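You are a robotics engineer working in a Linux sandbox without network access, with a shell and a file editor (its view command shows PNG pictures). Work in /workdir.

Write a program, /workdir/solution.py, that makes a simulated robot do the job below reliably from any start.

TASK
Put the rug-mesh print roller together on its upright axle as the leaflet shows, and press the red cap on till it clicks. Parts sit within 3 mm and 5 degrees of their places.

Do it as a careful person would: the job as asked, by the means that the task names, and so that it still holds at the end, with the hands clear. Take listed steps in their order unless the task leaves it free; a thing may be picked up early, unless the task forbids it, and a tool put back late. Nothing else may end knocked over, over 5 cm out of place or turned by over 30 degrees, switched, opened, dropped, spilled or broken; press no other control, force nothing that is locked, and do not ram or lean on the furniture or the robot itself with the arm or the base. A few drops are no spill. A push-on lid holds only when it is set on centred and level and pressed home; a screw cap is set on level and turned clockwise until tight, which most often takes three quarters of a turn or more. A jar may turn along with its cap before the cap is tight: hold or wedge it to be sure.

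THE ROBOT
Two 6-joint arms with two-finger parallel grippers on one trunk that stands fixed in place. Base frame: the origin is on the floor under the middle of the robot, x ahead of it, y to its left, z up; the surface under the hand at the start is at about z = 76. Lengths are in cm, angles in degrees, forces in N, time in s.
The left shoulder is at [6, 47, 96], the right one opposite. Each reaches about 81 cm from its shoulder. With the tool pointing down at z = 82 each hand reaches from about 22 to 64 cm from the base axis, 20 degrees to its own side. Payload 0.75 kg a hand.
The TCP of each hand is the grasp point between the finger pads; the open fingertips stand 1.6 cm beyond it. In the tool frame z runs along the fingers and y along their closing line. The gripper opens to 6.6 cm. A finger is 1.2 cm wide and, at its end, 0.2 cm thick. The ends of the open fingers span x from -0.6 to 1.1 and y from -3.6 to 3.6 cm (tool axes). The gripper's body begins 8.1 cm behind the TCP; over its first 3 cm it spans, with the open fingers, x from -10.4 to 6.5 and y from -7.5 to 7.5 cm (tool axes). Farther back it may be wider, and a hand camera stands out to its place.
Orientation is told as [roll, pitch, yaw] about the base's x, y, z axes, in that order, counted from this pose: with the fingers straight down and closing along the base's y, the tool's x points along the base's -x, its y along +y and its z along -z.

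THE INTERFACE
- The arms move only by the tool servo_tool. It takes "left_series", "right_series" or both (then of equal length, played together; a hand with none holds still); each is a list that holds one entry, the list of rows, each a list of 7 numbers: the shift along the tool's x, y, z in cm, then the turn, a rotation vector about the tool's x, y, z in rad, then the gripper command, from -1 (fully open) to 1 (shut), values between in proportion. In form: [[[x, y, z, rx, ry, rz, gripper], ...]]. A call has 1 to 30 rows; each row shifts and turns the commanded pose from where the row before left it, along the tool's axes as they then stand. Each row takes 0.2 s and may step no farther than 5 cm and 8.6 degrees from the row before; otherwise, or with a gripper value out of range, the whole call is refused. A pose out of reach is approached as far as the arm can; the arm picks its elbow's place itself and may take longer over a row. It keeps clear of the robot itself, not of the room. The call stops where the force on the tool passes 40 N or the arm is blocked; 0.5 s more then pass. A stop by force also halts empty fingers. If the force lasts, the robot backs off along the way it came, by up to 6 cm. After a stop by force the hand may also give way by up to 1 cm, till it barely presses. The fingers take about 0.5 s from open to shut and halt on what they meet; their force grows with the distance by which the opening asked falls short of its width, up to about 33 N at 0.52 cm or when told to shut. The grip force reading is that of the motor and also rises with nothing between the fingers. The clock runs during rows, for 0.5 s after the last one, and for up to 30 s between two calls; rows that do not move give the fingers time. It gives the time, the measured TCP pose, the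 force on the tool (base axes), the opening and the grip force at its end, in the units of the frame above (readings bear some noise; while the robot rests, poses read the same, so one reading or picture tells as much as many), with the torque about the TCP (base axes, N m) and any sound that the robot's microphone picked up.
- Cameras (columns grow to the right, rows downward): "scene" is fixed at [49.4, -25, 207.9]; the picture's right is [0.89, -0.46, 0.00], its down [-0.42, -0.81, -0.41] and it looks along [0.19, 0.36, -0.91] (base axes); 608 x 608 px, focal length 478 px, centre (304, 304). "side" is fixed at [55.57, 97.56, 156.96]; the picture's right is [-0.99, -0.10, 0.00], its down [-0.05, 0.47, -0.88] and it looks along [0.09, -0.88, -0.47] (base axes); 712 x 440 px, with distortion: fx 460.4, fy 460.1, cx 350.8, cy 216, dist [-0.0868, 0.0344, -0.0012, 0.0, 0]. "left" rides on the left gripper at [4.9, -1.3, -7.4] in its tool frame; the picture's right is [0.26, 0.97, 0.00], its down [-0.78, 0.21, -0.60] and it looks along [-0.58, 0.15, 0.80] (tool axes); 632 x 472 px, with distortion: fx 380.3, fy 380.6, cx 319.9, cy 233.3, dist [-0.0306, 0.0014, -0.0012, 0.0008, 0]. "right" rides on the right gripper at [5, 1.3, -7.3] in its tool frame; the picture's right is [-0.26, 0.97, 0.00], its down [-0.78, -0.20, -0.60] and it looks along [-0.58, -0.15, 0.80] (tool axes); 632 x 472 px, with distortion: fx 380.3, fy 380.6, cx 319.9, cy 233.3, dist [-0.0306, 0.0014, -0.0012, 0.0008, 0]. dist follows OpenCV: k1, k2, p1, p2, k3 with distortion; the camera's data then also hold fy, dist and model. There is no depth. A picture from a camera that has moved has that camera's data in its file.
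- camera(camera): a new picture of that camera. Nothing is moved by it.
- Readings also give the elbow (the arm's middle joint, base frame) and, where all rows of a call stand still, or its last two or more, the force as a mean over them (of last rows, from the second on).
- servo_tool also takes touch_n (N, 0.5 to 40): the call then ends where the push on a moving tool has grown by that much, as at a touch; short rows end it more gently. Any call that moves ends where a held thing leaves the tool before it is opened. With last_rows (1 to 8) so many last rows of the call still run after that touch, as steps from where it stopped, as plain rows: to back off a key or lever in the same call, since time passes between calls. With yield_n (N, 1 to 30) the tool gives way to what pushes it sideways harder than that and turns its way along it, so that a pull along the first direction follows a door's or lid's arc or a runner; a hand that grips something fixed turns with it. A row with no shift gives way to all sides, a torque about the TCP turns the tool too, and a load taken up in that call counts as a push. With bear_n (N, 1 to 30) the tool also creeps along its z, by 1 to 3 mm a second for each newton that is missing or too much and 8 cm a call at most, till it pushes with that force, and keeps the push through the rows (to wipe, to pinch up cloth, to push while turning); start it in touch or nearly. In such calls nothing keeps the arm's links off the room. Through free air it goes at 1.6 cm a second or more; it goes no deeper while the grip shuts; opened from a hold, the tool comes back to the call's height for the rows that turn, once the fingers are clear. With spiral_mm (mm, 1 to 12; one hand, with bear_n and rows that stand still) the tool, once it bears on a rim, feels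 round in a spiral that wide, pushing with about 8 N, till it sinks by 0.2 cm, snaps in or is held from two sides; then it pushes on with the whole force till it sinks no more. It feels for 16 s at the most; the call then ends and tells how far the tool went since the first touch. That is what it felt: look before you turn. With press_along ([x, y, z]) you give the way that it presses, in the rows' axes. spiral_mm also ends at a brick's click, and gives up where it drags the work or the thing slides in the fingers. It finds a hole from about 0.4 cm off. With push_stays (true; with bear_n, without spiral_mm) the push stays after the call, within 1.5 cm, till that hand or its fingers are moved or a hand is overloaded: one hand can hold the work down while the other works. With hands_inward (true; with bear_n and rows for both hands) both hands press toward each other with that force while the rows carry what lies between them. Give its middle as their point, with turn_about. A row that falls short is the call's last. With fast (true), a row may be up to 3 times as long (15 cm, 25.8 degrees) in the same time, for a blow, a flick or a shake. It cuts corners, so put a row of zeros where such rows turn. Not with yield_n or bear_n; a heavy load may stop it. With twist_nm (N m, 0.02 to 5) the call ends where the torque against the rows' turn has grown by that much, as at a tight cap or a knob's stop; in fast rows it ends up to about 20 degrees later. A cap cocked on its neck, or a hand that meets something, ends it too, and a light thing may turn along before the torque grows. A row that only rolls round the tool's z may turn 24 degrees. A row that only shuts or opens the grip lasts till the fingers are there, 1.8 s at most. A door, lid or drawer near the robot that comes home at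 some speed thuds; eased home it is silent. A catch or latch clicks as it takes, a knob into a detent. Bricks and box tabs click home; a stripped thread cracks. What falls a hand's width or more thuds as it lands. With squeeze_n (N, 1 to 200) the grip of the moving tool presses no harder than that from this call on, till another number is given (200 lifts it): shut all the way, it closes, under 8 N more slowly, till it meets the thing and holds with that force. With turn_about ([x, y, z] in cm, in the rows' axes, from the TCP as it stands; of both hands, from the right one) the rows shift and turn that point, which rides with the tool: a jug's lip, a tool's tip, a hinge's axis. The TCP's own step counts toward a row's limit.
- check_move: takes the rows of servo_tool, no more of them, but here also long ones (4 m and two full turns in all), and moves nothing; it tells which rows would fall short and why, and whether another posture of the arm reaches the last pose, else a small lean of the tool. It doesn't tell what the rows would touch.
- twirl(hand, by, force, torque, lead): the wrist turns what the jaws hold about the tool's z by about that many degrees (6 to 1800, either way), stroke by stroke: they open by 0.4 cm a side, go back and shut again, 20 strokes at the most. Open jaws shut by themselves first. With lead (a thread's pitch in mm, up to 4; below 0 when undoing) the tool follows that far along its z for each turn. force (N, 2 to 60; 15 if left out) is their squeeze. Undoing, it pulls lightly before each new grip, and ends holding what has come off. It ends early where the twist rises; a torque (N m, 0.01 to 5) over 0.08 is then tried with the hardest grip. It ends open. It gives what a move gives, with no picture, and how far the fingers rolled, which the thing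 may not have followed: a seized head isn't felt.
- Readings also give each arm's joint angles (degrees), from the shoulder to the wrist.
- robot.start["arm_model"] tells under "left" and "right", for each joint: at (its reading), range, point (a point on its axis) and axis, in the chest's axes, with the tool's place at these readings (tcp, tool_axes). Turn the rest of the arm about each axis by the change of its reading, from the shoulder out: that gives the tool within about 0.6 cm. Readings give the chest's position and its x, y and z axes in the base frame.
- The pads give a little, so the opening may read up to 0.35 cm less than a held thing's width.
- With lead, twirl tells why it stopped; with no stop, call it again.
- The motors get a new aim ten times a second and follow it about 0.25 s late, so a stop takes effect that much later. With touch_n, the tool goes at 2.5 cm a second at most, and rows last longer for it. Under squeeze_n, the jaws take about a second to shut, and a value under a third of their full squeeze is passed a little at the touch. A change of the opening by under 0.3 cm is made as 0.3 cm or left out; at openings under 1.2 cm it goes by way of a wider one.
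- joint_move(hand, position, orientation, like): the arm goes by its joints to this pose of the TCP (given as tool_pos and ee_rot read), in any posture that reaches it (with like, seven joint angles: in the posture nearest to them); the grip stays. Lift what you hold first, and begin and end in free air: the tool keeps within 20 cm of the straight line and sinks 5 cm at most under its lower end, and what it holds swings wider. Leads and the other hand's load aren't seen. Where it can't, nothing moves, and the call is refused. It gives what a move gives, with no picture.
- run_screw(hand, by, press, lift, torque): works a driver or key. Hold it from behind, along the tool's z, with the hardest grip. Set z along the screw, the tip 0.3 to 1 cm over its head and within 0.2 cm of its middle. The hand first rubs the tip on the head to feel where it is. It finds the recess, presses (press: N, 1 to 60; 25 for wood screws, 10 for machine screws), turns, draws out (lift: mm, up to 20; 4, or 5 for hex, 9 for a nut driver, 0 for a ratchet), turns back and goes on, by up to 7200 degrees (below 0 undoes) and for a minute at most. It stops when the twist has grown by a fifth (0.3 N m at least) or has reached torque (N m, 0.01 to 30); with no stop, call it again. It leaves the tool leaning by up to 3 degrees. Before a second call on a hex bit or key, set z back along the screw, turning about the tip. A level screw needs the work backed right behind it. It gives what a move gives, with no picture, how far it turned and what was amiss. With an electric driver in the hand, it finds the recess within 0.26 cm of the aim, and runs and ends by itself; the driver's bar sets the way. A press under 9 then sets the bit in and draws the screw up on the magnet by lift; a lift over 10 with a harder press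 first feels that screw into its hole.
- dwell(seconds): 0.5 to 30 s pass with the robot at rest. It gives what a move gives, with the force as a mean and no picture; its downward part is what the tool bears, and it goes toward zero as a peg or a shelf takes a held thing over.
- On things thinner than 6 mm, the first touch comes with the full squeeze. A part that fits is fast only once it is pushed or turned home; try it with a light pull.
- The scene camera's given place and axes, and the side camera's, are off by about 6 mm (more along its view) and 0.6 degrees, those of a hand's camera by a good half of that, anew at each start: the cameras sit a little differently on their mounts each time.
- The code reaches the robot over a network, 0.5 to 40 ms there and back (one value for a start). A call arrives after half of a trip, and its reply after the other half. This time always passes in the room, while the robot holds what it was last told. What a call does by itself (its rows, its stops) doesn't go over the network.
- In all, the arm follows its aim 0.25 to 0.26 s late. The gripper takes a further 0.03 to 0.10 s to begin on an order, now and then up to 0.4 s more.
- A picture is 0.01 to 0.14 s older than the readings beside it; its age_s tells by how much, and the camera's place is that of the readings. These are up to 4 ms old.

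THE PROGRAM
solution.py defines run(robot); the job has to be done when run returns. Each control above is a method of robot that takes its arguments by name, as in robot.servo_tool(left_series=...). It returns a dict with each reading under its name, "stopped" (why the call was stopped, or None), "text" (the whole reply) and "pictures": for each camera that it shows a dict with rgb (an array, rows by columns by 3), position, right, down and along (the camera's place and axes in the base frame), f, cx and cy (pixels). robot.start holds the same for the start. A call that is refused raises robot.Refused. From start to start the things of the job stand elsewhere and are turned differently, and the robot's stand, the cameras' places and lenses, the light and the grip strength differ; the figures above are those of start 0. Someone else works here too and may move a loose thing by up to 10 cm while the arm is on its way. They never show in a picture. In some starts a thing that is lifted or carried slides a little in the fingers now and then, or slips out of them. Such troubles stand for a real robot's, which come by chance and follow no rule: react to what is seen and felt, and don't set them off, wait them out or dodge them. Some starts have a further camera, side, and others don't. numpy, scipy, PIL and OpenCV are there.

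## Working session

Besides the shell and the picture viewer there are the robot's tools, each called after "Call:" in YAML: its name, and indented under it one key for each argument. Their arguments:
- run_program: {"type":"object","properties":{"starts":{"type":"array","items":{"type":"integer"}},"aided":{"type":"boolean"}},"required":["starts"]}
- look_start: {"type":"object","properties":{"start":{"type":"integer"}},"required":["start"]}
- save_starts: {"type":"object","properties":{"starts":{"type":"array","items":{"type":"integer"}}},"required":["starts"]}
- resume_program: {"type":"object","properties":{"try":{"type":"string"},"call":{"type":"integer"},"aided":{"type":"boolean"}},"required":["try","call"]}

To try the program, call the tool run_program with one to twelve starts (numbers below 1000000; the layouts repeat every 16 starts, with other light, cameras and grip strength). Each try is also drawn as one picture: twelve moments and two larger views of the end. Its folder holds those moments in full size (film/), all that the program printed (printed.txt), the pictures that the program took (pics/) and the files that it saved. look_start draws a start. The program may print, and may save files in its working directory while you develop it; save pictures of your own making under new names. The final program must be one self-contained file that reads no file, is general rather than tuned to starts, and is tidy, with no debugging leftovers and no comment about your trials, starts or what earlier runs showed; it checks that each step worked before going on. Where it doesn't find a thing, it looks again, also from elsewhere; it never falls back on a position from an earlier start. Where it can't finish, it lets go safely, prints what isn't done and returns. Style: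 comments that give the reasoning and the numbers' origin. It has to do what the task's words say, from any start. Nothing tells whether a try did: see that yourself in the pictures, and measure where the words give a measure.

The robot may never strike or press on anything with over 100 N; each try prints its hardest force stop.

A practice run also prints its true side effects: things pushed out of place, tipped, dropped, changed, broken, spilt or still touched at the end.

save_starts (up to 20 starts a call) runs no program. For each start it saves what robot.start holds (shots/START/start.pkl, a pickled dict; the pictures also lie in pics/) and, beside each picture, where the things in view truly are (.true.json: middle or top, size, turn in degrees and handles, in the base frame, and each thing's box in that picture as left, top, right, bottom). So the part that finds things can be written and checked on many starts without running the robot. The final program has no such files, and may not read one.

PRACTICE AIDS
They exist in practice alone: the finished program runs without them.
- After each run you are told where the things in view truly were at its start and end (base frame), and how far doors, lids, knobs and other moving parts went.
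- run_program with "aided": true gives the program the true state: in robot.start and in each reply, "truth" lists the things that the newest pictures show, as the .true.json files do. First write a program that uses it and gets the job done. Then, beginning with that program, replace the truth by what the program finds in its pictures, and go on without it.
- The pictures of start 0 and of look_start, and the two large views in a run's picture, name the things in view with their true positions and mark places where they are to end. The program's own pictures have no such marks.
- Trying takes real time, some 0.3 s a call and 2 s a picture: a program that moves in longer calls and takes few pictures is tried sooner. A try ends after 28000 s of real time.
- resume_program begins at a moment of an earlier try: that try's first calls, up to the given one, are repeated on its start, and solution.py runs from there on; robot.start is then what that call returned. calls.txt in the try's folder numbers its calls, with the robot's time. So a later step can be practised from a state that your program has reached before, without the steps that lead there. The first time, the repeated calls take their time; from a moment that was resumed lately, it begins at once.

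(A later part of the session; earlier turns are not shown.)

```bash
cd /workdir; cat src/a_head.py src/h_hand.py
```

```text
"""Put the mesh print roller together on its upright axle: disc, core, sleeve, disc, red cap.

The parts fit within 1 to 3 mm, while the arms' readings are off by a centimetre or more. So:
1. The scene camera finds the board that carries the roller's frame.
2. Each arm looks at the board from several sides and fits its own errors to those pictures.
3. The parts are found by their colour and their outline, however they stand or lie.
4. Each part gets a grip that clears the room, if need be after being stood up or moved first.
5. Over the axle the hand's camera measures both the held part and the axle's tip; the part is
   lowered, let go and checked in new pictures. The cap is pressed till its click is heard.
After any trouble the hands are freed and everything is found anew.

Lengths are in cm, angles in radians. Poses are 4 x 4 matrices, unless told otherwise in the
board's frame: origin on the table under the board's middle, y along the board, z up.
"""
from collections import namedtuple
from copy import copy
from functools import lru_cache, partial, reduce

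import cv2
import numpy as np
from numpy.linalg import inv
from scipy.spatial.transform import Rotation

DEG = np.pi / 180
UP = np.array([0.0, 0.0, 1.0])
FLIP = np.diag([-1.0, 1, -1, 1])

# ---------------------------------------------------------------- the robot

# Link lengths, read off robot.start["arm_model"]. REACH keeps the wrist just short of a straight elbow.
UPPER_ARM = np.array([5.956, 0.0, 30.0])
FOREARM, HAND, REACH = 30.0, 19.974, 60.2
# From the gripper's data: the fingertips lie TIP beyond the TCP and open to OPEN. The pads' middle lies
# a little to one side of the TCP. Here the tool frame has its origin there.
TIP, OPEN = 1.6, 6.6
PADS = np.array([0.35, 0, 0])
# Lowest and highest corner, in the left tool's frame, of the gripper's rail, its camera, the housing
# opposite and the wrist, by its data and its outline in pictures; then the size of the balls that model each.
GRIPPER_BLOCKS = [((-2.6, -7.5, -10.8), (2.0, 7.5, -8.1), 0.7), ((2.5, -2.2, -9.0), (6.2, -0.4, -6.8), 0.8),
                  ((-11.0, -2.6, -14.0), (-5.6, 2.6, -9.3), 0.8), ((-3.8, -3.5, -22.0), (3.2, 3.5, -13.0), 1.5)]
# The upper front edge of the robot's own stand in the base frame, as check_move tells it.
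STAND_EDGE = np.array([18.3, 0, 83.9])

# ---------------------------------------------------------------- the things, as measured in calibrated pictures

TABLE_HEIGHT = 76.0
# Half the board's width and length, and its thickness; its hue (see hue()) in plain light.
BOARD = np.array([9.0, 24.0, 0.9])
BOARD_HUE = np.array([0.16, 0.28])
# The fixture is part of the board. It holds the frame's axle upright over this point.
AXLE = np.array([2.5, 3.5, 0.0])
AXLE_RADIUS, AXLE_TOP, CHAMFER, COLLAR_RADIUS, COLLAR_TOP = 0.3, 11.26, 0.42, 0.71, 2.65
HANDLE_RADIUS, HANDLE_ENDS = 1.1, np.array([[2.5, -5.5, 6.6], [2.5, -13.0, 6.6]])
# Lowest and highest corner of its plate and its posts, the frame's wire and ferrule, and the handle's cradle.
BLOCKS = np.array([[[0.45, -1.75, 0], [4.55, 4.75, 2.0]], [[1.1, -1.6, 0], [3.9, 0.05, 4.7]],
                   [[2.2, -3.3, 4.7], [2.8, -0.3, 6.9]], [[2.0, -5.0, 6.1], [3.0, -3.2, 7.1]],
                   [[0.4, -10.55, 0], [4.55, -8.0, 7.1]]])
# x, y, radius and top of the board's boss and its three pegs.
POSTS = [(-4, 15, 1.45, 1.6), (4.5, 11.5, 0.27, 1.9), (4.5, 18.5, 0.27, 1.9), (-4.5, -19, 0.27, 1.9)]
# Outside this area other craft things may stand; the hands keep above them.
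WORK_AREA, CLUTTER_HEIGHT = np.array([[-60.0, -35.0], [24.0, 35.0]]), 9.0

# How red, green and blue change on the way out of a body; all zeros stands for a change of any kind.
DARKER, LIGHTER, ANY = np.array([0, -0.7, -0.7]), np.array([0.8, 0.5, 0]), np.zeros(3)
LESS_TEAL, LESS_RED = np.array([1.2, -0.7, 0]), np.array([-0.3, 1, 0.3])

Shape = namedtuple("Shape", [
    "radius", "half",            # of the cylinder round the part, half being half its length
    "rims", "holes",             # radius and height of its rims and holes, a hole with its tint
    "tint",                      # of its silhouette
    "crease", "crease_weight",   # tint and worth of a rim that lies within the silhouette
    "hue", "hue_spread",         # its hue less the board's, and how far light and shade take that
    "spare",                     # how far the fingertips stay above its foot, if it is a flat part
    "play",                      # how far aside it may be and still slip on
    "squeeze"])                  # N; the thin sleeve is held lightly, the others so that they don't swing
SHAPES = {
    "disc": Shape(1.95, 0.4, [(1.943, -0.365), (1.943, 0.365)], [(0.42, -0.38, LIGHTER), (0.42, 0.38, LIGHTER)],
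                  LIGHTER, ANY, 0.3, (-0.11, -0.26), (0.1, 0.1), 0.15, 0.22, 200),
    "core": Shape(1.7, 3.0, [(1.69, -2.98), (1.69, 2.98)], [(0.475, -3, LIGHTER), (0.475, 3, LIGHTER)],
                  ANY, ANY, 1.0, (0.32, 0.34), (0.12, 0.14), 0, 0.28, 200),
    "sleeve": Shape(2.02, 2.95, [(1.915, -2.95), (1.915, 2.95)], [(1.75, -2.95, -DARKER), (1.75, 2.95, -DARKER)],
                    LESS_TEAL, LESS_TEAL, 1.0, (-0.32, -0.12), (0.25, 0.13), 0, 0.16, 15),
    "cap": Shape(0.85, 0.7, [(0.832, -0.7), (0.845, 0.39), (0.48, 0.725)], [(0.33, -0.7, LIGHTER)],
                 LESS_RED, ANY, 0.0, (0.75, -0.1), (0.25, 0.2), 0.3, 0.16, 200),
}
# The leaflet's order, each part with the height of its middle when it rests on the collar or the part below.
STEPS = [("disc", 3.05), ("core", 6.45), ("sleeve", 6.4), ("disc", 9.85), ("cap", 11.05)]
# A held part's foot comes in this far over the axle's tip, which leaves it room to be tilted.
HOVER = 2.6


class Trouble(Exception):
    """A step did not work; the job looks round and tries again."""


# ---------------------------------------------------------------- moving an arm

class Hand(Arm):
    """An arm that moves to true poses. A joint rests short of its aim by its sag and its friction,
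    so each aim is set ahead by both; what the model misses is learned on the way as an offset."""

    # For each joint a constant and a share of its lever (cm), from comparing aims with readings.
    SAG = np.array([[0, 0.41, -1.15, 0, 0, 0], [0, -0.031, 0.02, 0, -0.03, 0]]) * DEG
    FRICTION = np.array([[0.28, -0.19, 0.35, 0.1, 0.06, 0.23], [0, 0.0175, 0, 0, 0, 0]]) * DEG
    # N cm for each radian, from pressing the fingers on the table.
    STIFFNESS = np.array([430, 430, 430, 140, 140, 140]) / DEG

    def __init__(self, robot, name):
        super().__init__(name, robot.start)
        self.robot, self.readings = robot, robot.start
        self.aim = self.read_pose(robot.start)
        self.offset = np.zeros(6)
        self.opening = OPEN
        self.held = None
        self.clicked = False

    @property
    def joints(self):
        return inverse(self.read_pose(self.readings))

    @property
    def tool(self):
        return self.tool_at(self.joints)

    @property
    def gap(self):
        return self.readings[self.name + "_finger_gap"]

    def balls(self, gap=None):
        """The outline of the gripper with what it holds."""
        found = [gripper_balls(self.side, round(self.gap if gap is None else gap, 1))]
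        if self.held:
            found.append(part_balls(self.held.shape, self.held.frame))
        return [np.concatenate(field) for field in zip(*found)]

    def strain(self, tools):
        """How awkward these poses are for the arm; infinite within some degrees of its limits or near its stand."""
        joints = self.joints_for(tools)
        q = np.moveaxis(joints, -1, 0) / DEG
        cost = ((np.maximum(75 - q[2], 0) / 22) ** 2 + (q[3] / 40) ** 2
                + (np.maximum(35 - q[4], 0) / 15) ** 2 + (q[5] / 100) ** 2)
        possible = ((q[1] < 68) & (q[2] > 35) & (q[2] < 150) & (abs(q[3]) < 100)
                    & (q[4] > 14) & (q[4] < 121) & (abs(q[5]) < 165))
        beyond_edge = shifted(forward(joints)[0], self.shoulder - STAND_EDGE)
        return np.where(possible & (stand_distance(self.side, beyond_edge) > 0.7), cost, np.inf)

    def slack(self, joints):
        """By how much the aims lead these joints at the middle of their friction, and that friction."""
        levers = forward(joints)[1]
        return (self.offset + self.SAG[0] + self.SAG[1] * levers,
                np.maximum(self.FRICTION[0] + self.FRICTION[1] * levers, 0.05 * DEG))

    def call(self, control, **arguments):
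        try:
            reply = getattr(self.robot, control)(**arguments)
        except self.robot.Refused as refusal:
            raise Trouble("%s was refused: %s" % (control, refusal))
        self.clicked |= any(sound in str(reply.get("heard")) for sound in ("snap", "click"))
        if control != "camera":
            self.readings = reply
            dbg('aim', hand=self.name, aim=inverse(self.aim), joints=self.joints, offset=self.offset.copy(), held=bool(self.held))  #DBG
        if reply["stopped"] or "out of reach" in reply["text"]:
            # A stop takes the commanded pose back to where the tool is.
            self.aim = self.read_pose(self.readings)
            raise Trouble("the %s arm: %s" % (self.name, reply["stopped"] or "out of reach"))
        return reply

    def resync(self):
        """Rows only shift the commanded pose, which no reading tells; a joint move sets it to a known one."""
        self.offset[:] = 0
        self.aim = forward(self.joints + self.slack(self.joints)[0])[0]
        angles = Rotation.from_matrix(self.aim[:3, :3] @ spin(1, np.pi)).as_euler("xyz", degrees=True)
        self.call("joint_move", hand=self.name, position=(self.aim[:3, 3] + self.shoulder).tolist(),
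                  orientation=angles.tolist(), like=self.readings[self.name + "_joint angles"])

    def send(self, aims, rest=1, **options):
        """Play aims for the tool's pose as rows, followed by rows that stand still."""
        rows, grip = [], 1 - 2 * self.opening / OPEN
        for goal in aims:
            # Beyond its reach the arm would cut the command short, and self.aim would be wrong.
            wrist = placed(goal, -HAND * UP)
            start, goal = self.aim, shifted(goal, min(REACH - norm(wrist), 0) * unit(wrist))
            count = int(max(norm((goal - start)[:3, 3]) / 4.8, norm(turn_between(start, goal)) / (8.3 * DEG))) + 1
            for k in range(count):
                after = blend(start, goal, (k + 1) / count)
                rows.append([*(inv(self.aim) @ after)[:3, 3], *turn_between(self.aim, after).round(9), grip])
                self.aim = after
        rows = np.array(rows + [[0] * 6 + [grip]] * rest, float).tolist()
        for first in range(0, len(rows), 30):
            self.call("servo_tool", **{self.name + "_series": [rows[first:first + 30]]}, **options)

    def learn(self, before):
        """Correct the offsets by how the joints have followed their aims since they stood at before."""
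        joints = self.joints
        sag, friction = self.slack(joints)
        lead, went = inverse(self.aim) - joints - sag, joints - before
        stuck = abs(went) < 0.1 * DEG
        expected = np.where(stuck, np.clip(lead, -friction, friction), np.sign(went) * friction)
        gain = np.where(stuck, 1, [0.6, 0.6, 0.6, 1, 1, 1])
        self.offset = np.clip(self.offset + gain * (lead - expected), -2.5 * DEG, 2.5 * DEG)

    def follow(self, tools):
        """Go through these poses."""
        path = self.joints_for(tools)
        sag, friction = self.slack(path)
        leads = [np.clip((inverse(self.aim) - self.joints - sag[0]) / friction[0], -1, 1)]
        for move in np.diff(np.vstack([self.joints, path]), axis=0):
            leads.append(np.clip(leads[-1] + move / (0.05 * DEG), -1, 1))
        self.send(forward(path + sag + friction * leads[1:])[0])
        if norm((self.tool - tools[-1])[:3, 3]) > 3:
            raise Trouble("the %s arm did not get where it was sent" % self.name)
        self.learn(self.joints)

    def step(self, goal, point, learn=True):
        """One move that takes a point in the tool frame towards goal; returns what is then missing.

        Rows that turn make the wrist stray by some tenths of a degree, so the aim is only
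        shifted, by the least that gets there when each joint sticks within its friction.
        """
        before = self.joints
        sag, friction = self.slack(before)
        shift = turned(self.board, goal - placed(self.tool, point))
        for size in (0.3, 0.1, 0.03, 0.01):
            shifts = shift + size * lattice(*[np.arange(-4, 5)] * 3)
            aims = inverse(shifted(self.aim, shifts)) - sag
            missing = goal - placed(self.tool_at(np.clip(before, aims - friction, aims + friction)), point)
            shift = shifts[(norm(missing * [1, 1, 0.5]) ** 2 + 0.002 * norm(shifts) ** 2).argmin()]
        self.send([shifted(self.aim, shift)])
        if learn:
            self.learn(before)
        dbg('step', missing=goal - placed(self.tool, point), goal=goal, shift=shift, learn=learn)  #DBG
        return goal - placed(self.tool, point)

    def home_in(self, goal, point, tolerance, tries=4):
        """Correct till the point is within tolerance sideways; its height matters less."""
        for _ in range(tries):
            if norm((goal - placed(self.tool, point)) * [1, 1, 0.4]) > tolerance:
                self.step(goal, point)

    def glide(self, goal, point, stride, learn=True):
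        """Take the point straight to goal in short strides; False if something is in the way.

        Half a centimetre of lag is more than friction makes, and means a push of some 5 N.
        """
        way = goal - placed(self.tool, point)
        count = int(norm(way) / stride) + 1
        aside = way * [1, 1, 0] if norm(way[:2]) < 0.4 else 0
        for k in range(count):
            if self.step(goal + ((k + 1) / count - 1) * (way - aside), point, learn) @ unit(way) > 0.5 and k > 0:
                return False
        return True

    def press(self, tool, force):
        """Hold a pose, with each aim ahead by what its joint gives when the tool bears down."""
        joints = self.joints_for(tool)
        self.send([forward(joints + self.slack(joints)[0] + force * forward(joints)[1] / self.STIFFNESS)[0]], rest=2)

    def route(self, start, goal, stride):
        """Poses from start to goal: by the joints, but with the height changing evenly."""
        ends = self.joints_for(np.array([start, goal]))
        count = int(max(norm((goal - start)[:3, 3]), 22 * abs(ends[1] - ends[0]).max()) / stride) + 1
        tools = self.tool_at(np.linspace(*ends, count + 1))
        tools[:, 2, 3] = np.linspace(start[2, 3], goal[2, 3], count + 1)
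        return tools[1:]

    def slide(self, goal, stride=1.5):
        """Go to a pose along a straight line, neither the fingers nor the wrist by more than stride a row."""
        start = self.tool
        count = int(max(norm((goal - start)[:3, 3]), HAND * norm(turn_between(start, goal))) / stride) + 1
        self.follow(np.array([blend(start, goal, (k + 1) / count) for k in range(count)]))

    def travel(self, goal, parts):
        """Go up, across and down to a pose, no higher than it takes to clear everything."""
        start, balls = self.tool, self.balls()
        ends = np.array([start, goal])
        lowest = (placed(ends[:, None], balls[0])[..., 2] - balls[1]).min(1)
        enough = min(1.5, clearance(balls, ends, parts).min() - 0.15)
        # A part that was moved unseen stands 7 cm high at most; short ways need not mind that.
        short = norm((goal - start)[:2, 3]) < 3 and norm(turn_between(start, goal)) < 15 * DEG
        best = None
        for level in ([0] if short else []) + list(np.arange(8.5, 18, 1.5)):
            tops = shifted(ends, np.maximum(level - lowest, 0)[:, None] * UP)
            legs = [(a, b) for a, b in zip([start, *tops], [*tops, goal]) if abs(a - b).max() > 1e-6]
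            room = min([clearance(balls, self.route(*leg, 1.2), parts).min() for leg in legs] + [9])
            if best is None or (room > best[0] + 0.1 and (self.joints_for(tops)[:, 2] > 25 * DEG).all()):
                best = room, legs
            if best[0] >= enough:
                break
        if best[0] < min(enough, 0.1):
            raise Trouble("no free way for the %s hand" % self.name)
        if best[1]:
            # Each leg ends with a row that stands still, so that the corners aren't cut.
            legs = [self.route(*leg, 2.5 if self.held else 3.5) for leg in best[1]]
            self.follow(np.concatenate([tools for leg in legs for tools in (leg, leg[-1:])][:-1]))

    def retreat(self, level, parts):
        """Bring the fingertips up to a level: straight up, or backwards where that has more room."""
        tool = self.tool
        rise = level - placed(tool, TIP * UP)[2]
        if rise > 0:
            ways = np.array([UP, tool[:3, 2] / min(tool[2, 2], -0.5)]) * rise
            room = clearance(self.balls(), shifted(tool, ways[:, None] * np.linspace(0.15, 1, 10)[:, None]), parts)
            self.slide(shifted(tool, ways[int(room[1].min() > room[0].min() + 0.1 and room[0].min() < 0.15)]))

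    def park(self, parts):
        """Rest the hand at its own side, out of the other's way and out of the scene camera's sight."""
        rest = pose(attitude(-self.side * 25 * DEG, 0), [26, self.side * 38, TABLE_HEIGHT + 27])
        goal = inv(self.board) @ rest
        if norm((goal - self.tool)[:3, 3]) > 5:
            self.travel(goal, parts)

    def set_fingers(self, opening, rest=3, **options):
        self.opening = min(opening, OPEN)
        self.send([], rest, **options)

    def picture(self):
        """A view from the hand's camera, once the arm has come to rest."""
        self.send([])
        view = self.view(self.call("camera", camera=self.name)["pictures"][self.name], self.readings)
        dbg('view', view=view, hand=self)  #DBG
        return view

    def heading_to(self, point):
        offset = point - self.root(self.errors)[:3, 3]
        return np.arctan2(offset[1], offset[0])

    def viewpoint(self, point, distance, heading, lean, parts, margin=1.5):
        """The free pose nearest to the wish that shows a point between the fingertips, or None."""
        changes = lattice(np.arange(-60, 61, 12.0), np.arange(-20, 31, 10.0), [0, -3, 4])
        sight = placed(self.mount(), unit([0, -0.2, 1]) * (distance + changes[:, 2:]))
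        rotations = attitude(heading + changes[:, 0] * DEG, lean + changes[:, 1] * DEG)
        tools = pose(rotations, point - turned(rotations, sight))
        eyes = (tools @ self.mount())[:, :3, 3]
        rays = point + np.linspace(2.5, 10, 11)[:, None] * unit(eyes - point)[:, None]
        hidden = room_distance(rays, [part for part in parts if norm((part.centre - point)[:2]) > 1]).min(1) < 0.3
        cost = ((changes / [20, 14, 3]) ** 2).sum(1) + 0.3 * self.strain(tools) + 6 * hidden
        cost[clearance(self.balls(OPEN), tools, parts) < margin] = np.inf
        return tools[cost.argmin()] if cost.min() < np.inf else None

    def look(self, point, distance, turn, lean, parts, margin=1.5):
        """A list with the view of a point, or an empty one if the hand cannot get there.

        turn is counted from the line between shoulder and point; it and lean are in degrees.
        """
        tool = self.viewpoint(point, distance, self.heading_to(point) + turn * DEG, lean * DEG, parts, margin)
        if tool is None:
            return []
        if self.opening < OPEN:
            self.retreat(AXLE_TOP + 1.5, parts)
            self.set_fingers(OPEN)
        self.travel(tool, parts)
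        return [self.picture()]
```

```bash
cd /workdir; cat runs/014_start222/notes.txt | cut -c1-230 | head -150
```

```text
  5 board [42.82 -4.99 76.00] 0.88
 20 cal left [0.96 0.88 0.91 0.93 0.91 0.80]
 29 cal left [0.96 0.88 0.91 0.93 0.91 0.79 0.95 0.92 0.83] tip [2.49 3.51 11.30] 0.80
 45 cal right [0.95 0.99 0.98 0.95 0.91 0.82]
 54 cal right [0.95 0.99 0.98 0.95 0.92 0.81 0.87 0.92 0.89] tip [2.47 3.52 11.26] 0.86
 54 stock (core [-1.69 -8.29 3.89] [-0.01 0.00 1.00] 0.90) (disc [-3.30 2.81 1.30] [0.03 0.00 1.00] 0.89) (disc [-10.69 20.21 0.83] [-0.25 0.02 0.97] 0.74) (sleeve [7.27 22.72 3.82] [-0.01 0.00 1.00] 0.74) (cap [-10.40 -4.68 0.80]
 61 inspect left disc [-10.64 20.17 0.87] [-0.23 -0.02 0.97] (0.79 0.80 0.81)
 61 grasp disc left 2.65 5.30 [0.00 0.00 1.00] True
 66 pregrasp [-0.09 -0.04 -0.02] 0.72
 70 at grip [0.02 0.03 0.03] [0.75 -0.50 -0.40]
 71 gap 3.74 33.10
 76 hold disc [0.03 -0.00 1.35] moved [0.02 -0.00 -0.10] 23.67 -0.30 0.42 (0.44) 3.74
 79 hold disc [0.06 0.00 1.34] moved [0.02 0.01 -0.01] 23.89 -1.19 0.62 (0.66) 3.74
 79 hover 0.35 0.00 [-0.36 -0.82] [0.00 0.00 0.00]
 80 sight [1.00 -1.50 0.00 0.00] 1.00
 82 hold disc [0.04 0.01 1.37] moved [-0.01 0.01 0.04] 23.70 -1.97 0.64 (0.68) 3.74
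 83 sight [1.00 1.50 0.00 0.00] 1.00
 85 hold disc [0.08 0.02 1.47] moved [0.04 0.01 0.09] 26.64 -1.98 0.51 (0.75) 3.74
 85 mouth [2.54 3.50 11.27] 0.80
 91 hold disc [0.08 0.02 1.47] moved [-0.00 0.00 0.01] 26.59 -2.04 0.75 (0.76) 3.74
 96 poised [-0.02 0.04 -0.03]
104 hold disc [0.07 0.03 1.48] moved [-0.00 0.00 0.01] 26.53 -2.00 0.72 (0.72) 3.74
104 sunk [-0.03 0.11 0.84] (-9.20 12.50 1.20)
118 lowered [-0.03 -0.07 0.04] (-4.40 5.20 2.70)
127 inspect left disc [2.39 3.49 3.15] [-0.00 -0.00 1.00] (0.78 0.78 0.79)
127 seated? disc [-0.11 -0.01 0.10] [-0.06 -0.07]
134 inspect right core [-1.72 -8.33 3.90] [-0.01 0.00 1.00] (0.89 0.88 0.88)
134 grasp core right 0.91 4.80 [0.00 0.00 1.00] True
139 pregrasp [-0.04 -0.30 -0.02] 0.10
139 TROUBLE the core is not where it was
144 board [42.82 -4.99 76.00] 0.88
159 cal left [0.96 0.87 0.91 0.93 0.87 0.88]
168 cal left [0.97 0.87 0.91 0.93 0.87 0.88 0.95 0.94 0.83] tip [2.19 3.45 11.27] 0.77
185 cal right [0.95 0.99 0.96 0.96 0.96 0.90]
194 cal right [0.95 0.99 0.96 0.95 0.94 0.90 0.88 0.93 0.87] tip [2.26 3.44 11.24] 0.82
194 stock (core [-2.43 -2.50 3.89] [-0.00 0.00 1.00] 0.90) (disc [-3.29 2.78 1.28] [0.03 -0.01 1.00] 0.85) (sleeve [7.29 22.71 3.82] [-0.02 -0.00 1.00] 0.72) (cap [-10.39 -4.64 0.81] [-0.97 0.24 -0.01] 0.70)
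200 inspect right core [-2.41 -2.57 3.93] [-0.00 -0.00 1.00] (0.85 0.85 0.85)
200 grasp core right 0.30 4.80 [0.00 0.00 1.00] True
205 pregrasp [-0.00 0.00 -0.01] 0.77
213 at grip [0.01 -0.02 0.11] [0.34 0.92 0.34]
214 gap 3.23 33.20
217 TROUBLE the right arm: stopped in row 5 (right hand): the held thing left the tool; the commanded pose is now the measured one
223 board [42.82 -4.99 76.00] 0.88
238 cal left [0.96 0.92 0.91 0.93 0.93 0.72]
247 cal left [0.95 0.91 0.91 0.93 0.92 0.73 0.95 0.95 0.81] tip [2.65 3.47 11.28] 0.78
264 cal right [0.96 0.97 0.99 0.93 0.90 0.72]
273 cal right [0.96 0.97 0.98 0.93 0.90 0.72 0.87 0.92 0.90] tip [2.63 3.44 11.28] 0.86
273 stock (disc [-3.29 2.78 1.29] [0.02 -0.01 1.00] 0.88) (core [-0.80 -5.54 2.57] [-0.96 0.30 -0.01] 0.80) (cap [-10.40 -4.66 0.84] [-0.99 0.09 0.07] 0.75) (sleeve [7.26 22.72 3.82] [-0.01 -0.00 1.00] 0.71)
279 inspect right core [-0.78 -5.53 2.56] [-0.95 0.30 -0.01] (0.76 0.77)
279 grasp core right 6.40 4.80 [-0.63 0.39 0.67] True
284 pregrasp [0.00 0.02 0.02] 0.77
290 at grip [0.03 -0.07 -0.02] [-0.06 -0.20 0.05]
291 gap 3.23 33.20
294 TROUBLE the right arm: stopped in row 6 (right hand): the held thing left the tool; the commanded pose is now the measured one
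300 board [42.82 -4.99 76.00] 0.88
315 cal left [0.96 0.94 0.89 0.94 0.91 0.87]
324 cal left [0.96 0.93 0.90 0.93 0.90 0.88 0.95 0.96 0.83] tip [2.63 3.49 11.27] 0.78
341 cal right [0.95 0.99 0.99 0.95 0.93 0.89]
350 cal right [0.95 0.99 0.99 0.95 0.93 0.89 0.85 0.93 0.89] tip [2.65 3.43 11.27] 0.87
350 stock (disc [-3.29 2.79 1.26] [0.03 -0.00 1.00] 0.90) (sleeve [7.27 22.72 3.82] [-0.01 0.00 1.00] 0.73) (cap [-9.94 -5.13 0.86] [-0.19 0.04 0.98] 0.72)
356 stock (disc [-3.29 2.79 1.26] [0.03 -0.00 1.00] 0.90) (sleeve [7.27 22.72 3.82] [-0.01 0.00 1.00] 0.73) (cap [-9.94 -5.13 0.86] [-0.19 0.04 0.98] 0.72)
363 stock (disc [-3.29 2.79 1.26] [0.03 -0.00 1.00] 0.90) (sleeve [7.27 22.72 3.82] [-0.01 0.00 1.00] 0.73) (cap [-9.94 -5.13 0.86] [-0.19 0.04 0.98] 0.72)
370 stock (disc [-3.29 2.79 1.26] [0.03 -0.00 1.00] 0.90) (sleeve [7.27 22.72 3.82] [-0.01 0.00 1.00] 0.73) (cap [-9.94 -5.13 0.86] [-0.19 0.04 0.98] 0.72)
377 stock (disc [-3.29 2.79 1.26] [0.03 -0.00 1.00] 0.90) (sleeve [7.27 22.72 3.82] [-0.01 0.00 1.00] 0.73) (cap [-9.94 -5.13 0.86] [-0.19 0.04 0.98] 0.72) (core [11.52 2.90 2.75] [0.55 0.02 0.83] 0.54)
384 inspect right core [11.31 2.56 3.39] [0.59 0.03 0.80] (0.09 0.11)
384 TROUBLE the core is not where it was
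389 board [42.82 -4.99 76.00] 0.88
404 cal left [0.97 0.91 0.92 0.93 0.85 0.86]
413 cal left [0.97 0.90 0.92 0.93 0.84 0.88 0.96 0.93 0.83] tip [2.66 3.46 11.27] 0.79
429 cal right [0.94 0.99 0.96 0.95 0.94 0.91]
438 cal right [0.94 0.98 0.96 0.95 0.93 0.91 0.86 0.91 0.90] tip [2.67 3.44 11.25] 0.84
438 stock (disc [-3.29 2.79 1.27] [0.03 0.01 1.00] 0.91) (sleeve [7.27 22.71 3.83] [-0.01 0.00 1.00] 0.73) (cap [-9.93 -5.11 0.83] [-0.28 -0.04 0.96] 0.71)
444 stock (disc [-3.29 2.79 1.27] [0.03 0.01 1.00] 0.91) (sleeve [7.27 22.71 3.83] [-0.01 0.00 1.00] 0.73) (cap [-9.93 -5.11 0.83] [-0.28 -0.04 0.96] 0.71)
451 stock (disc [-3.29 2.79 1.27] [0.03 0.01 1.00] 0.91) (sleeve [7.27 22.71 3.83] [-0.01 0.00 1.00] 0.73) (cap [-9.93 -5.11 0.83] [-0.28 -0.04 0.96] 0.71) (core [14.81 -11.49 3.35] [0.00 -0.46 0.89] 0.50)
458 inspect right core [15.02 -11.40 3.17] [-0.00 -0.39 0.92] (0.02 0.02)
458 TROUBLE the core is not where it was
463 board [42.82 -4.99 76.00] 0.88
478 cal left [0.97 0.91 0.92 0.93 0.95 0.72]
487 cal left [0.97 0.90 0.93 0.93 0.95 0.72 0.95 0.92 0.83] tip [2.69 3.45 11.28] 0.79
503 cal right [0.96 0.97 0.98 0.94 0.89 0.70]
512 cal right [0.96 0.97 0.98 0.93 0.89 0.71 0.88 0.92 0.91] tip [2.67 3.47 11.25] 0.85
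512 stock (disc [-3.29 2.78 1.30] [0.02 -0.01 1.00] 0.89) (cap [-10.01 -5.07 0.81] [-0.95 0.30 -0.06] 0.76) (sleeve [7.28 22.71 3.81] [-0.01 0.00 1.00] 0.71)
518 stock (disc [-3.29 2.78 1.30] [0.02 -0.01 1.00] 0.89) (cap [-10.01 -5.07 0.81] [-0.95 0.30 -0.06] 0.76) (sleeve [7.28 22.71 3.81] [-0.01 0.00 1.00] 0.71)
525 stock (disc [-3.29 2.78 1.30] [0.02 -0.01 1.00] 0.89) (cap [-10.01 -5.07 0.81] [-0.95 0.30 -0.06] 0.76) (sleeve [7.28 22.71 3.81] [-0.01 0.00 1.00] 0.71)
532 stock (disc [-3.29 2.78 1.30] [0.02 -0.01 1.00] 0.89) (cap [-10.01 -5.07 0.81] [-0.95 0.30 -0.06] 0.76) (sleeve [7.28 22.71 3.81] [-0.01 0.00 1.00] 0.71) (core [11.14 -1.95 3.06] [0.55 0.01 0.83] 0.50)
538 inspect right core [11.47 -1.91 3.22] [0.33 -0.01 0.94] (0.01 0.02)
538 TROUBLE the core is not where it was
543 board [42.82 -4.99 76.00] 0.88
558 cal left [0.97 0.93 0.90 0.94 0.90 0.87]
567 cal left [0.97 0.93 0.90 0.94 0.90 0.87 0.95 0.94 0.84] tip [2.66 3.54 11.28] 0.76
583 cal right [0.95 0.99 0.98 0.95 0.93 0.84]
592 cal right [0.95 0.99 0.98 0.95 0.92 0.85 0.86 0.92 0.86] tip [2.62 3.43 11.27] 0.87
592 stock (disc [-3.29 2.79 1.24] [0.03 -0.00 1.00] 0.88) (sleeve [7.29 22.77 3.81] [-0.02 -0.01 1.00] 0.73) (cap [-9.94 -5.12 0.85] [-0.28 -0.03 0.96] 0.70)
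598 stock (disc [-3.29 2.79 1.24] [0.03 -0.00 1.00] 0.88) (sleeve [7.29 22.77 3.81] [-0.02 -0.01 1.00] 0.73) (cap [-9.94 -5.12 0.85] [-0.28 -0.03 0.96] 0.70)
605 stock (disc [-3.29 2.79 1.24] [0.03 -0.00 1.00] 0.88) (sleeve [7.29 22.77 3.81] [-0.02 -0.01 1.00] 0.73) (cap [-9.94 -5.12 0.85] [-0.28 -0.03 0.96] 0.70)
612 stock (disc [-3.29 2.79 1.24] [0.03 -0.00 1.00] 0.88) (sleeve [7.29 22.77 3.81] [-0.02 -0.01 1.00] 0.73) (cap [-9.94 -5.12 0.85] [-0.28 -0.03 0.96] 0.70)
619 stock (disc [-3.29 2.79 1.24] [0.03 -0.00 1.00] 0.88) (sleeve [7.29 22.77 3.81] [-0.02 -0.01 1.00] 0.73) (cap [-9.94 -5.12 0.85] [-0.28 -0.03 0.96] 0.70) (core [11.44 2.86 2.76] [0.55 0.01 0.83] 0.51)
626 inspect right core [11.32 2.69 3.35] [0.59 0.03 0.81] (0.09 0.11)
626 TROUBLE the core is not where it was
631 board [42.82 -4.99 76.00] 0.88
646 cal left [0.96 0.88 0.92 0.93 0.86 0.86]
655 cal left [0.96 0.88 0.92 0.92 0.86 0.84 0.95 0.93 0.84] tip [2.66 3.45 11.26] 0.78
671 cal right [0.94 0.98 0.96 0.94 0.94 0.90]
680 cal right [0.94 0.98 0.96 0.94 0.93 0.89 0.86 0.93 0.89] tip [2.68 3.46 11.26] 0.86
680 stock (disc [-3.28 2.79 1.27] [0.02 0.00 1.00] 0.90) (sleeve [7.27 22.71 3.83] [-0.01 0.00 1.00] 0.73) (cap [-9.94 -5.11 0.84] [-0.31 -0.07 0.95] 0.71)
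686 stock (disc [-3.28 2.79 1.27] [0.02 0.00 1.00] 0.90) (sleeve [7.27 22.71 3.83] [-0.01 0.00 1.00] 0.73) (cap [-9.94 -5.11 0.84] [-0.31 -0.07 0.95] 0.71)
693 stock (disc [-3.28 2.79 1.27] [0.02 0.00 1.00] 0.90) (sleeve [7.27 22.71 3.83] [-0.01 0.00 1.00] 0.73) (cap [-9.94 -5.11 0.84] [-0.31 -0.07 0.95] 0.71) (core [14.97 -11.63 3.21] [-0.00 -0.46 0.89] 0.49)
700 inspect right core [14.91 -11.66 3.29] [-0.02 -0.46 0.89] (0.02 0.02)
700 TROUBLE the core is not where it was
705 board [42.82 -4.99 76.00] 0.88
720 cal left [0.97 0.89 0.93 0.93 0.96 0.76]
729 cal left [0.97 0.89 0.93 0.93 0.95 0.75 0.95 0.96 0.83] tip [2.65 3.43 11.27] 0.81
745 cal right [0.96 0.99 0.98 0.93 0.90 0.68]
754 cal right [0.96 0.99 0.98 0.93 0.90 0.67 0.89 0.92 0.90] tip [2.67 3.46 11.26] 0.87
754 stock (disc [-3.29 2.77 1.28] [0.02 -0.01 1.00] 0.89) (cap [-10.01 -5.08 0.79] [-0.95 0.28 -0.10] 0.75) (sleeve [7.28 22.72 3.82] [-0.02 -0.00 1.00] 0.69)
760 stock (disc [-3.29 2.77 1.28] [0.02 -0.01 1.00] 0.89) (cap [-10.01 -5.08 0.79] [-0.95 0.28 -0.10] 0.75) (sleeve [7.28 22.72 3.82] [-0.02 -0.00 1.00] 0.69)
767 stock (disc [-3.29 2.77 1.28] [0.02 -0.01 1.00] 0.89) (cap [-10.01 -5.08 0.79] [-0.95 0.28 -0.10] 0.75) (sleeve [7.28 22.72 3.82] [-0.02 -0.00 1.00] 0.69)
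774 stock (disc [-3.29 2.77 1.28] [0.02 -0.01 1.00] 0.89) (cap [-10.01 -5.08 0.79] [-0.95 0.28 -0.10] 0.75) (sleeve [7.28 22.72 3.82] [-0.02 -0.00 1.00] 0.69) (core [10.68 -1.93 3.39] [0.55 0.02 0.83] 0.50)
780 inspect right core [11.27 -1.77 3.60] [0.30 -0.06 0.95] (0.01 0.02)
780 TROUBLE the core is not where it was
785 board [42.82 -4.99 76.00] 0.88
800 cal left [0.97 0.93 0.91 0.93 0.90 0.88]
809 cal left [0.97 0.93 0.90 0.93 0.90 0.88 0.95 0.89 0.82] tip [2.68 3.47 11.27] 0.78
825 cal right [0.95 0.99 0.99 0.95 0.94 0.89]
834 cal right [0.95 0.99 0.99 0.95 0.93 0.89 0.85 0.90 0.92] tip [2.69 3.46 11.25] 0.86
834 stock (disc [-3.28 2.79 1.28] [0.02 -0.00 1.00] 0.88) (cap [-9.94 -5.12 0.87] [-0.23 -0.01 0.97] 0.72) (sleeve [7.30 22.75 3.80] [-0.02 -0.01 1.00] 0.71)
840 stock (disc [-3.28 2.79 1.28] [0.02 -0.00 1.00] 0.88) (cap [-9.94 -5.12 0.87] [-0.23 -0.01 0.97] 0.72) (sleeve [7.30 22.75 3.80] [-0.02 -0.01 1.00] 0.71)
847 stock (disc [-3.28 2.79 1.28] [0.02 -0.00 1.00] 0.88) (cap [-9.94 -5.12 0.87] [-0.23 -0.01 0.97] 0.72) (sleeve [7.30 22.75 3.80] [-0.02 -0.01 1.00] 0.71)
854 stock (disc [-3.28 2.79 1.28] [0.02 -0.00 1.00] 0.88) (cap [-9.94 -5.12 0.87] [-0.23 -0.01 0.97] 0.72) (sleeve [7.30 22.75 3.80] [-0.02 -0.01 1.00] 0.71) (core [10.92 -1.94 3.22] [0.55 0.02 0.83] 0.54)
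860 inspect right core [11.40 -1.98 3.28] [0.32 -0.03 0.95] (0.01 0.03)
860 TROUBLE the core is not where it was
864 calls 864 pics 246 real 1830.22 cpu 248.27
```

```bash
cd /workdir; ls runs/014_start222 runs/014_start222/film; sed -n 205,225p runs/014_start222/calls.txt | cut -c1-250; sed -n 283,300p runs/014_start222/calls.txt | cut -c1-250; cat dev/show.py; cat dev/lib.py
```

```text
runs/014_start222:
calls.txt
film
film.png
log.pkl
notes.txt
pics
printed.txt
solution.py

runs/014_start222/film:
00_0s.png
01_48s.png
02_102s.png
03_158s.png
04_238s.png
05_316s.png
06_489s.png
07_649s.png
08_762s.png
09_941s.png
10_1054s.png
11_1237s.png
205 278.3 s camera
206 279.4 s servo_tool
207 280.3 s servo_tool
208 281.3 s servo_tool
209 282.2 s servo_tool
210 283.2 s servo_tool
211 284.1 s servo_tool
212 285.1 s servo_tool
213 286.1 s servo_tool
214 288.4 s servo_tool
215 289.4 s servo_tool
216 290.3 s servo_tool
217 292.4 s servo_tool
218 293.1 s joint_move
219 294.5 s servo_tool
220 295.4 s servo_tool
221 296.2 s joint_move
222 299.1 s servo_tool
223 299.2 s camera
224 303.4 s servo_tool
225 304.2 s servo_tool
283 389.6 s servo_tool
284 389.6 s camera
285 390.6 s servo_tool
286 391.6 s servo_tool
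287 392.6 s servo_tool
288 393.5 s servo_tool
289 394.5 s servo_tool
290 395.4 s servo_tool
291 397.8 s servo_tool
292 398.7 s servo_tool
293 399.7 s servo_tool
294 402.0 s servo_tool
295 402.8 s joint_move
296 404.1 s servo_tool
297 405.7 s servo_tool
298 406.4 s joint_move
299 411.6 s servo_tool
300 411.7 s camera
exec(open('/workdir/dev/lib.py').read())
L=load(sys.argv[1]); ims=[]
for n in sys.argv[2:]:
    r=L['calls'][int(n)-1][2]; im=list(r['pictures'].values())[0]['rgb'].copy()
    im=cv2.resize(im,(632,472)); cv2.putText(im,n,(5,25),0,.8,(255,255,0),2); ims.append(im)
G=grid(ims,min(len(ims),2 if len(ims)<=4 else 3))
if len(ims)>4: G=cv2.resize(G,None,fx=.75,fy=.75,interpolation=cv2.INTER_AREA)
save('/workdir/tmp/a.png',G)
import glob,pickle,sys,time,json,os
for _f in sorted(glob.glob('/workdir/src/[a-y]_*.py')): exec(compile(open(_f).read(),_f,'exec'))
np.set_printoptions(linewidth=200,suppress=True,precision=3)
def grid(ims,n):
    ims=list(ims)
    while len(ims)%n: ims.append(ims[0]*0)
    return np.vstack([np.hstack(ims[i:i+n]) for i in range(0,len(ims),n)])
def save(path,rgb): cv2.imwrite(path,np.ascontiguousarray(np.clip(rgb,0,255).astype(np.uint8)[:,:,::-1]))
def draw(im,uv,col=(255,0,255),s=1,r=0):
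    for u,v in np.reshape(uv,(-1,2)):
        u=int(round((u+.5)*s-.5));v=int(round((v+.5)*s-.5))
        if 0<=u<im.shape[1] and 0<=v<im.shape[0]: im[max(v-r,0):v+r+1,max(u-r,0):u+r+1]=col
def crop(view,centre,half,s,marks=(),gain=None):
    c=np.round(centre).astype(int); M=np.array([[s,0,(-c[0]+half+.5)*s-.5],[0,s,(-c[1]+half+.5)*s-.5]],float)
    im=cv2.warpAffine(view.rgb,M,(int(2*half*s),int(2*half*s)),flags=cv2.INTER_CUBIC)
    if gain: im=im*gain/np.percentile(im,98)
    im=np.clip(im,0,255).astype(np.uint8)
    for uv,col in marks: draw(im,np.reshape(uv,(-1,2))-c+half,col,s)
    return im
def load(run): return pickle.load(open(f'/workdir/runs/{run}/log.pkl','rb'))
RUNS=['003_start3','003_start6']+['006_start%d'%i for i in (1,2,4,5,7,8,10,12,13,14,15)]
def calibrated(run,h,L=None):
    L=L or load(run); B,x=pickle.load(open('/workdir/tmp/cal.pkl','rb'))[run,h]
    a=Arm(h,L['start']); a.board=B; a.errors=x
    E=[e for e in L['log'] if e['tag']=='pic' and e['cam']==h]; V=[a.view(e['pic'],e['r']) for e in E]
    a.board_hue[:]=np.median(np.concatenate([board_hues(v) for v in V]),0)
    for v,e in zip(V,E): v.name=e['name']
    return a,V
KIND={'roller end disc':'disc','wooden roller core':'core','mesh roller sleeve':'sleeve','red axle cap':'cap'}
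def true_parts(truth,b=None):
    if b is None: b=[t for t in truth if t['name']=='roller project board'][0]['centre']
    return [(KIND[t['name']],np.array(t['centre'])-[b[0],b[1],76],t) for t in truth if t['name'] in KIND]
def rect(v,origin,ex,ey,nx,ny,s):
    u=np.arange(int(nx*s))/s; w=np.arange(int(ny*s))/s
    P=np.array(origin,float)+u[None,:,None]*np.array(ex,float)+w[:,None,None]*np.array(ey,float)
    return v.sample(v.rgb,v.pixels(P)).clip(0,255).astype(np.uint8)
def dbg(*a,**k): pass
exec(open('/workdir/dev/wrap.py').read().split('CALLS, NOTES')[1].split('\n',1)[1].split('def say')[0])
def say(*a): print(*map(_fmt,a))
def view_of(L,index):
    k=[k for n,t,k in L['notes'] if t=='view' and n==index+1][0]
    last=k
    if not k['errors'].any(): last=[q for n,t,q in L['notes'] if t=='view' and q['hand']==k['hand']][-1]
    a=Arm(k['hand'],L['start']); a.board=last['board']; a.errors=last['errors']; a.board_hue=last['hue']
    v=a.view(L['calls'][index][2]['pictures'][k['hand']],k['readings']); v.note=k; v.arm=a; v.index=index
    return v
def view_indices(L): return [n-1 for n,t,k in L['notes'] if t=='view']
def plot(path,panels,W=1300,H=160):
    ims=[]; cols=[(200,0,0),(0,0,220),(0,150,0),(0,0,0)]
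    for series in panels:
        im=np.full((H,W,3),255,np.uint8); lo=min(np.min(s) for s in series); hi=max(np.max(s) for s in series)+1e-9
        for s,c in zip(series,cols):
            P=np.c_[50+np.arange(len(s))*(W-60)/len(s),H-8-(np.array(s)-lo)/(hi-lo)*(H-16)].astype(np.int32)
            cv2.polylines(im,[P],False,c,1,cv2.LINE_AA)
            for p in P: cv2.circle(im,tuple(map(int,p)),1,c,-1)
        cv2.putText(im,'%.2f'%hi,(0,14),0,.4,(0,0,0)); cv2.putText(im,'%.2f'%lo,(0,H-4),0,.4,(0,0,0)); im[-1]=128; ims.append(im)
    save(path,np.vstack(ims))
```

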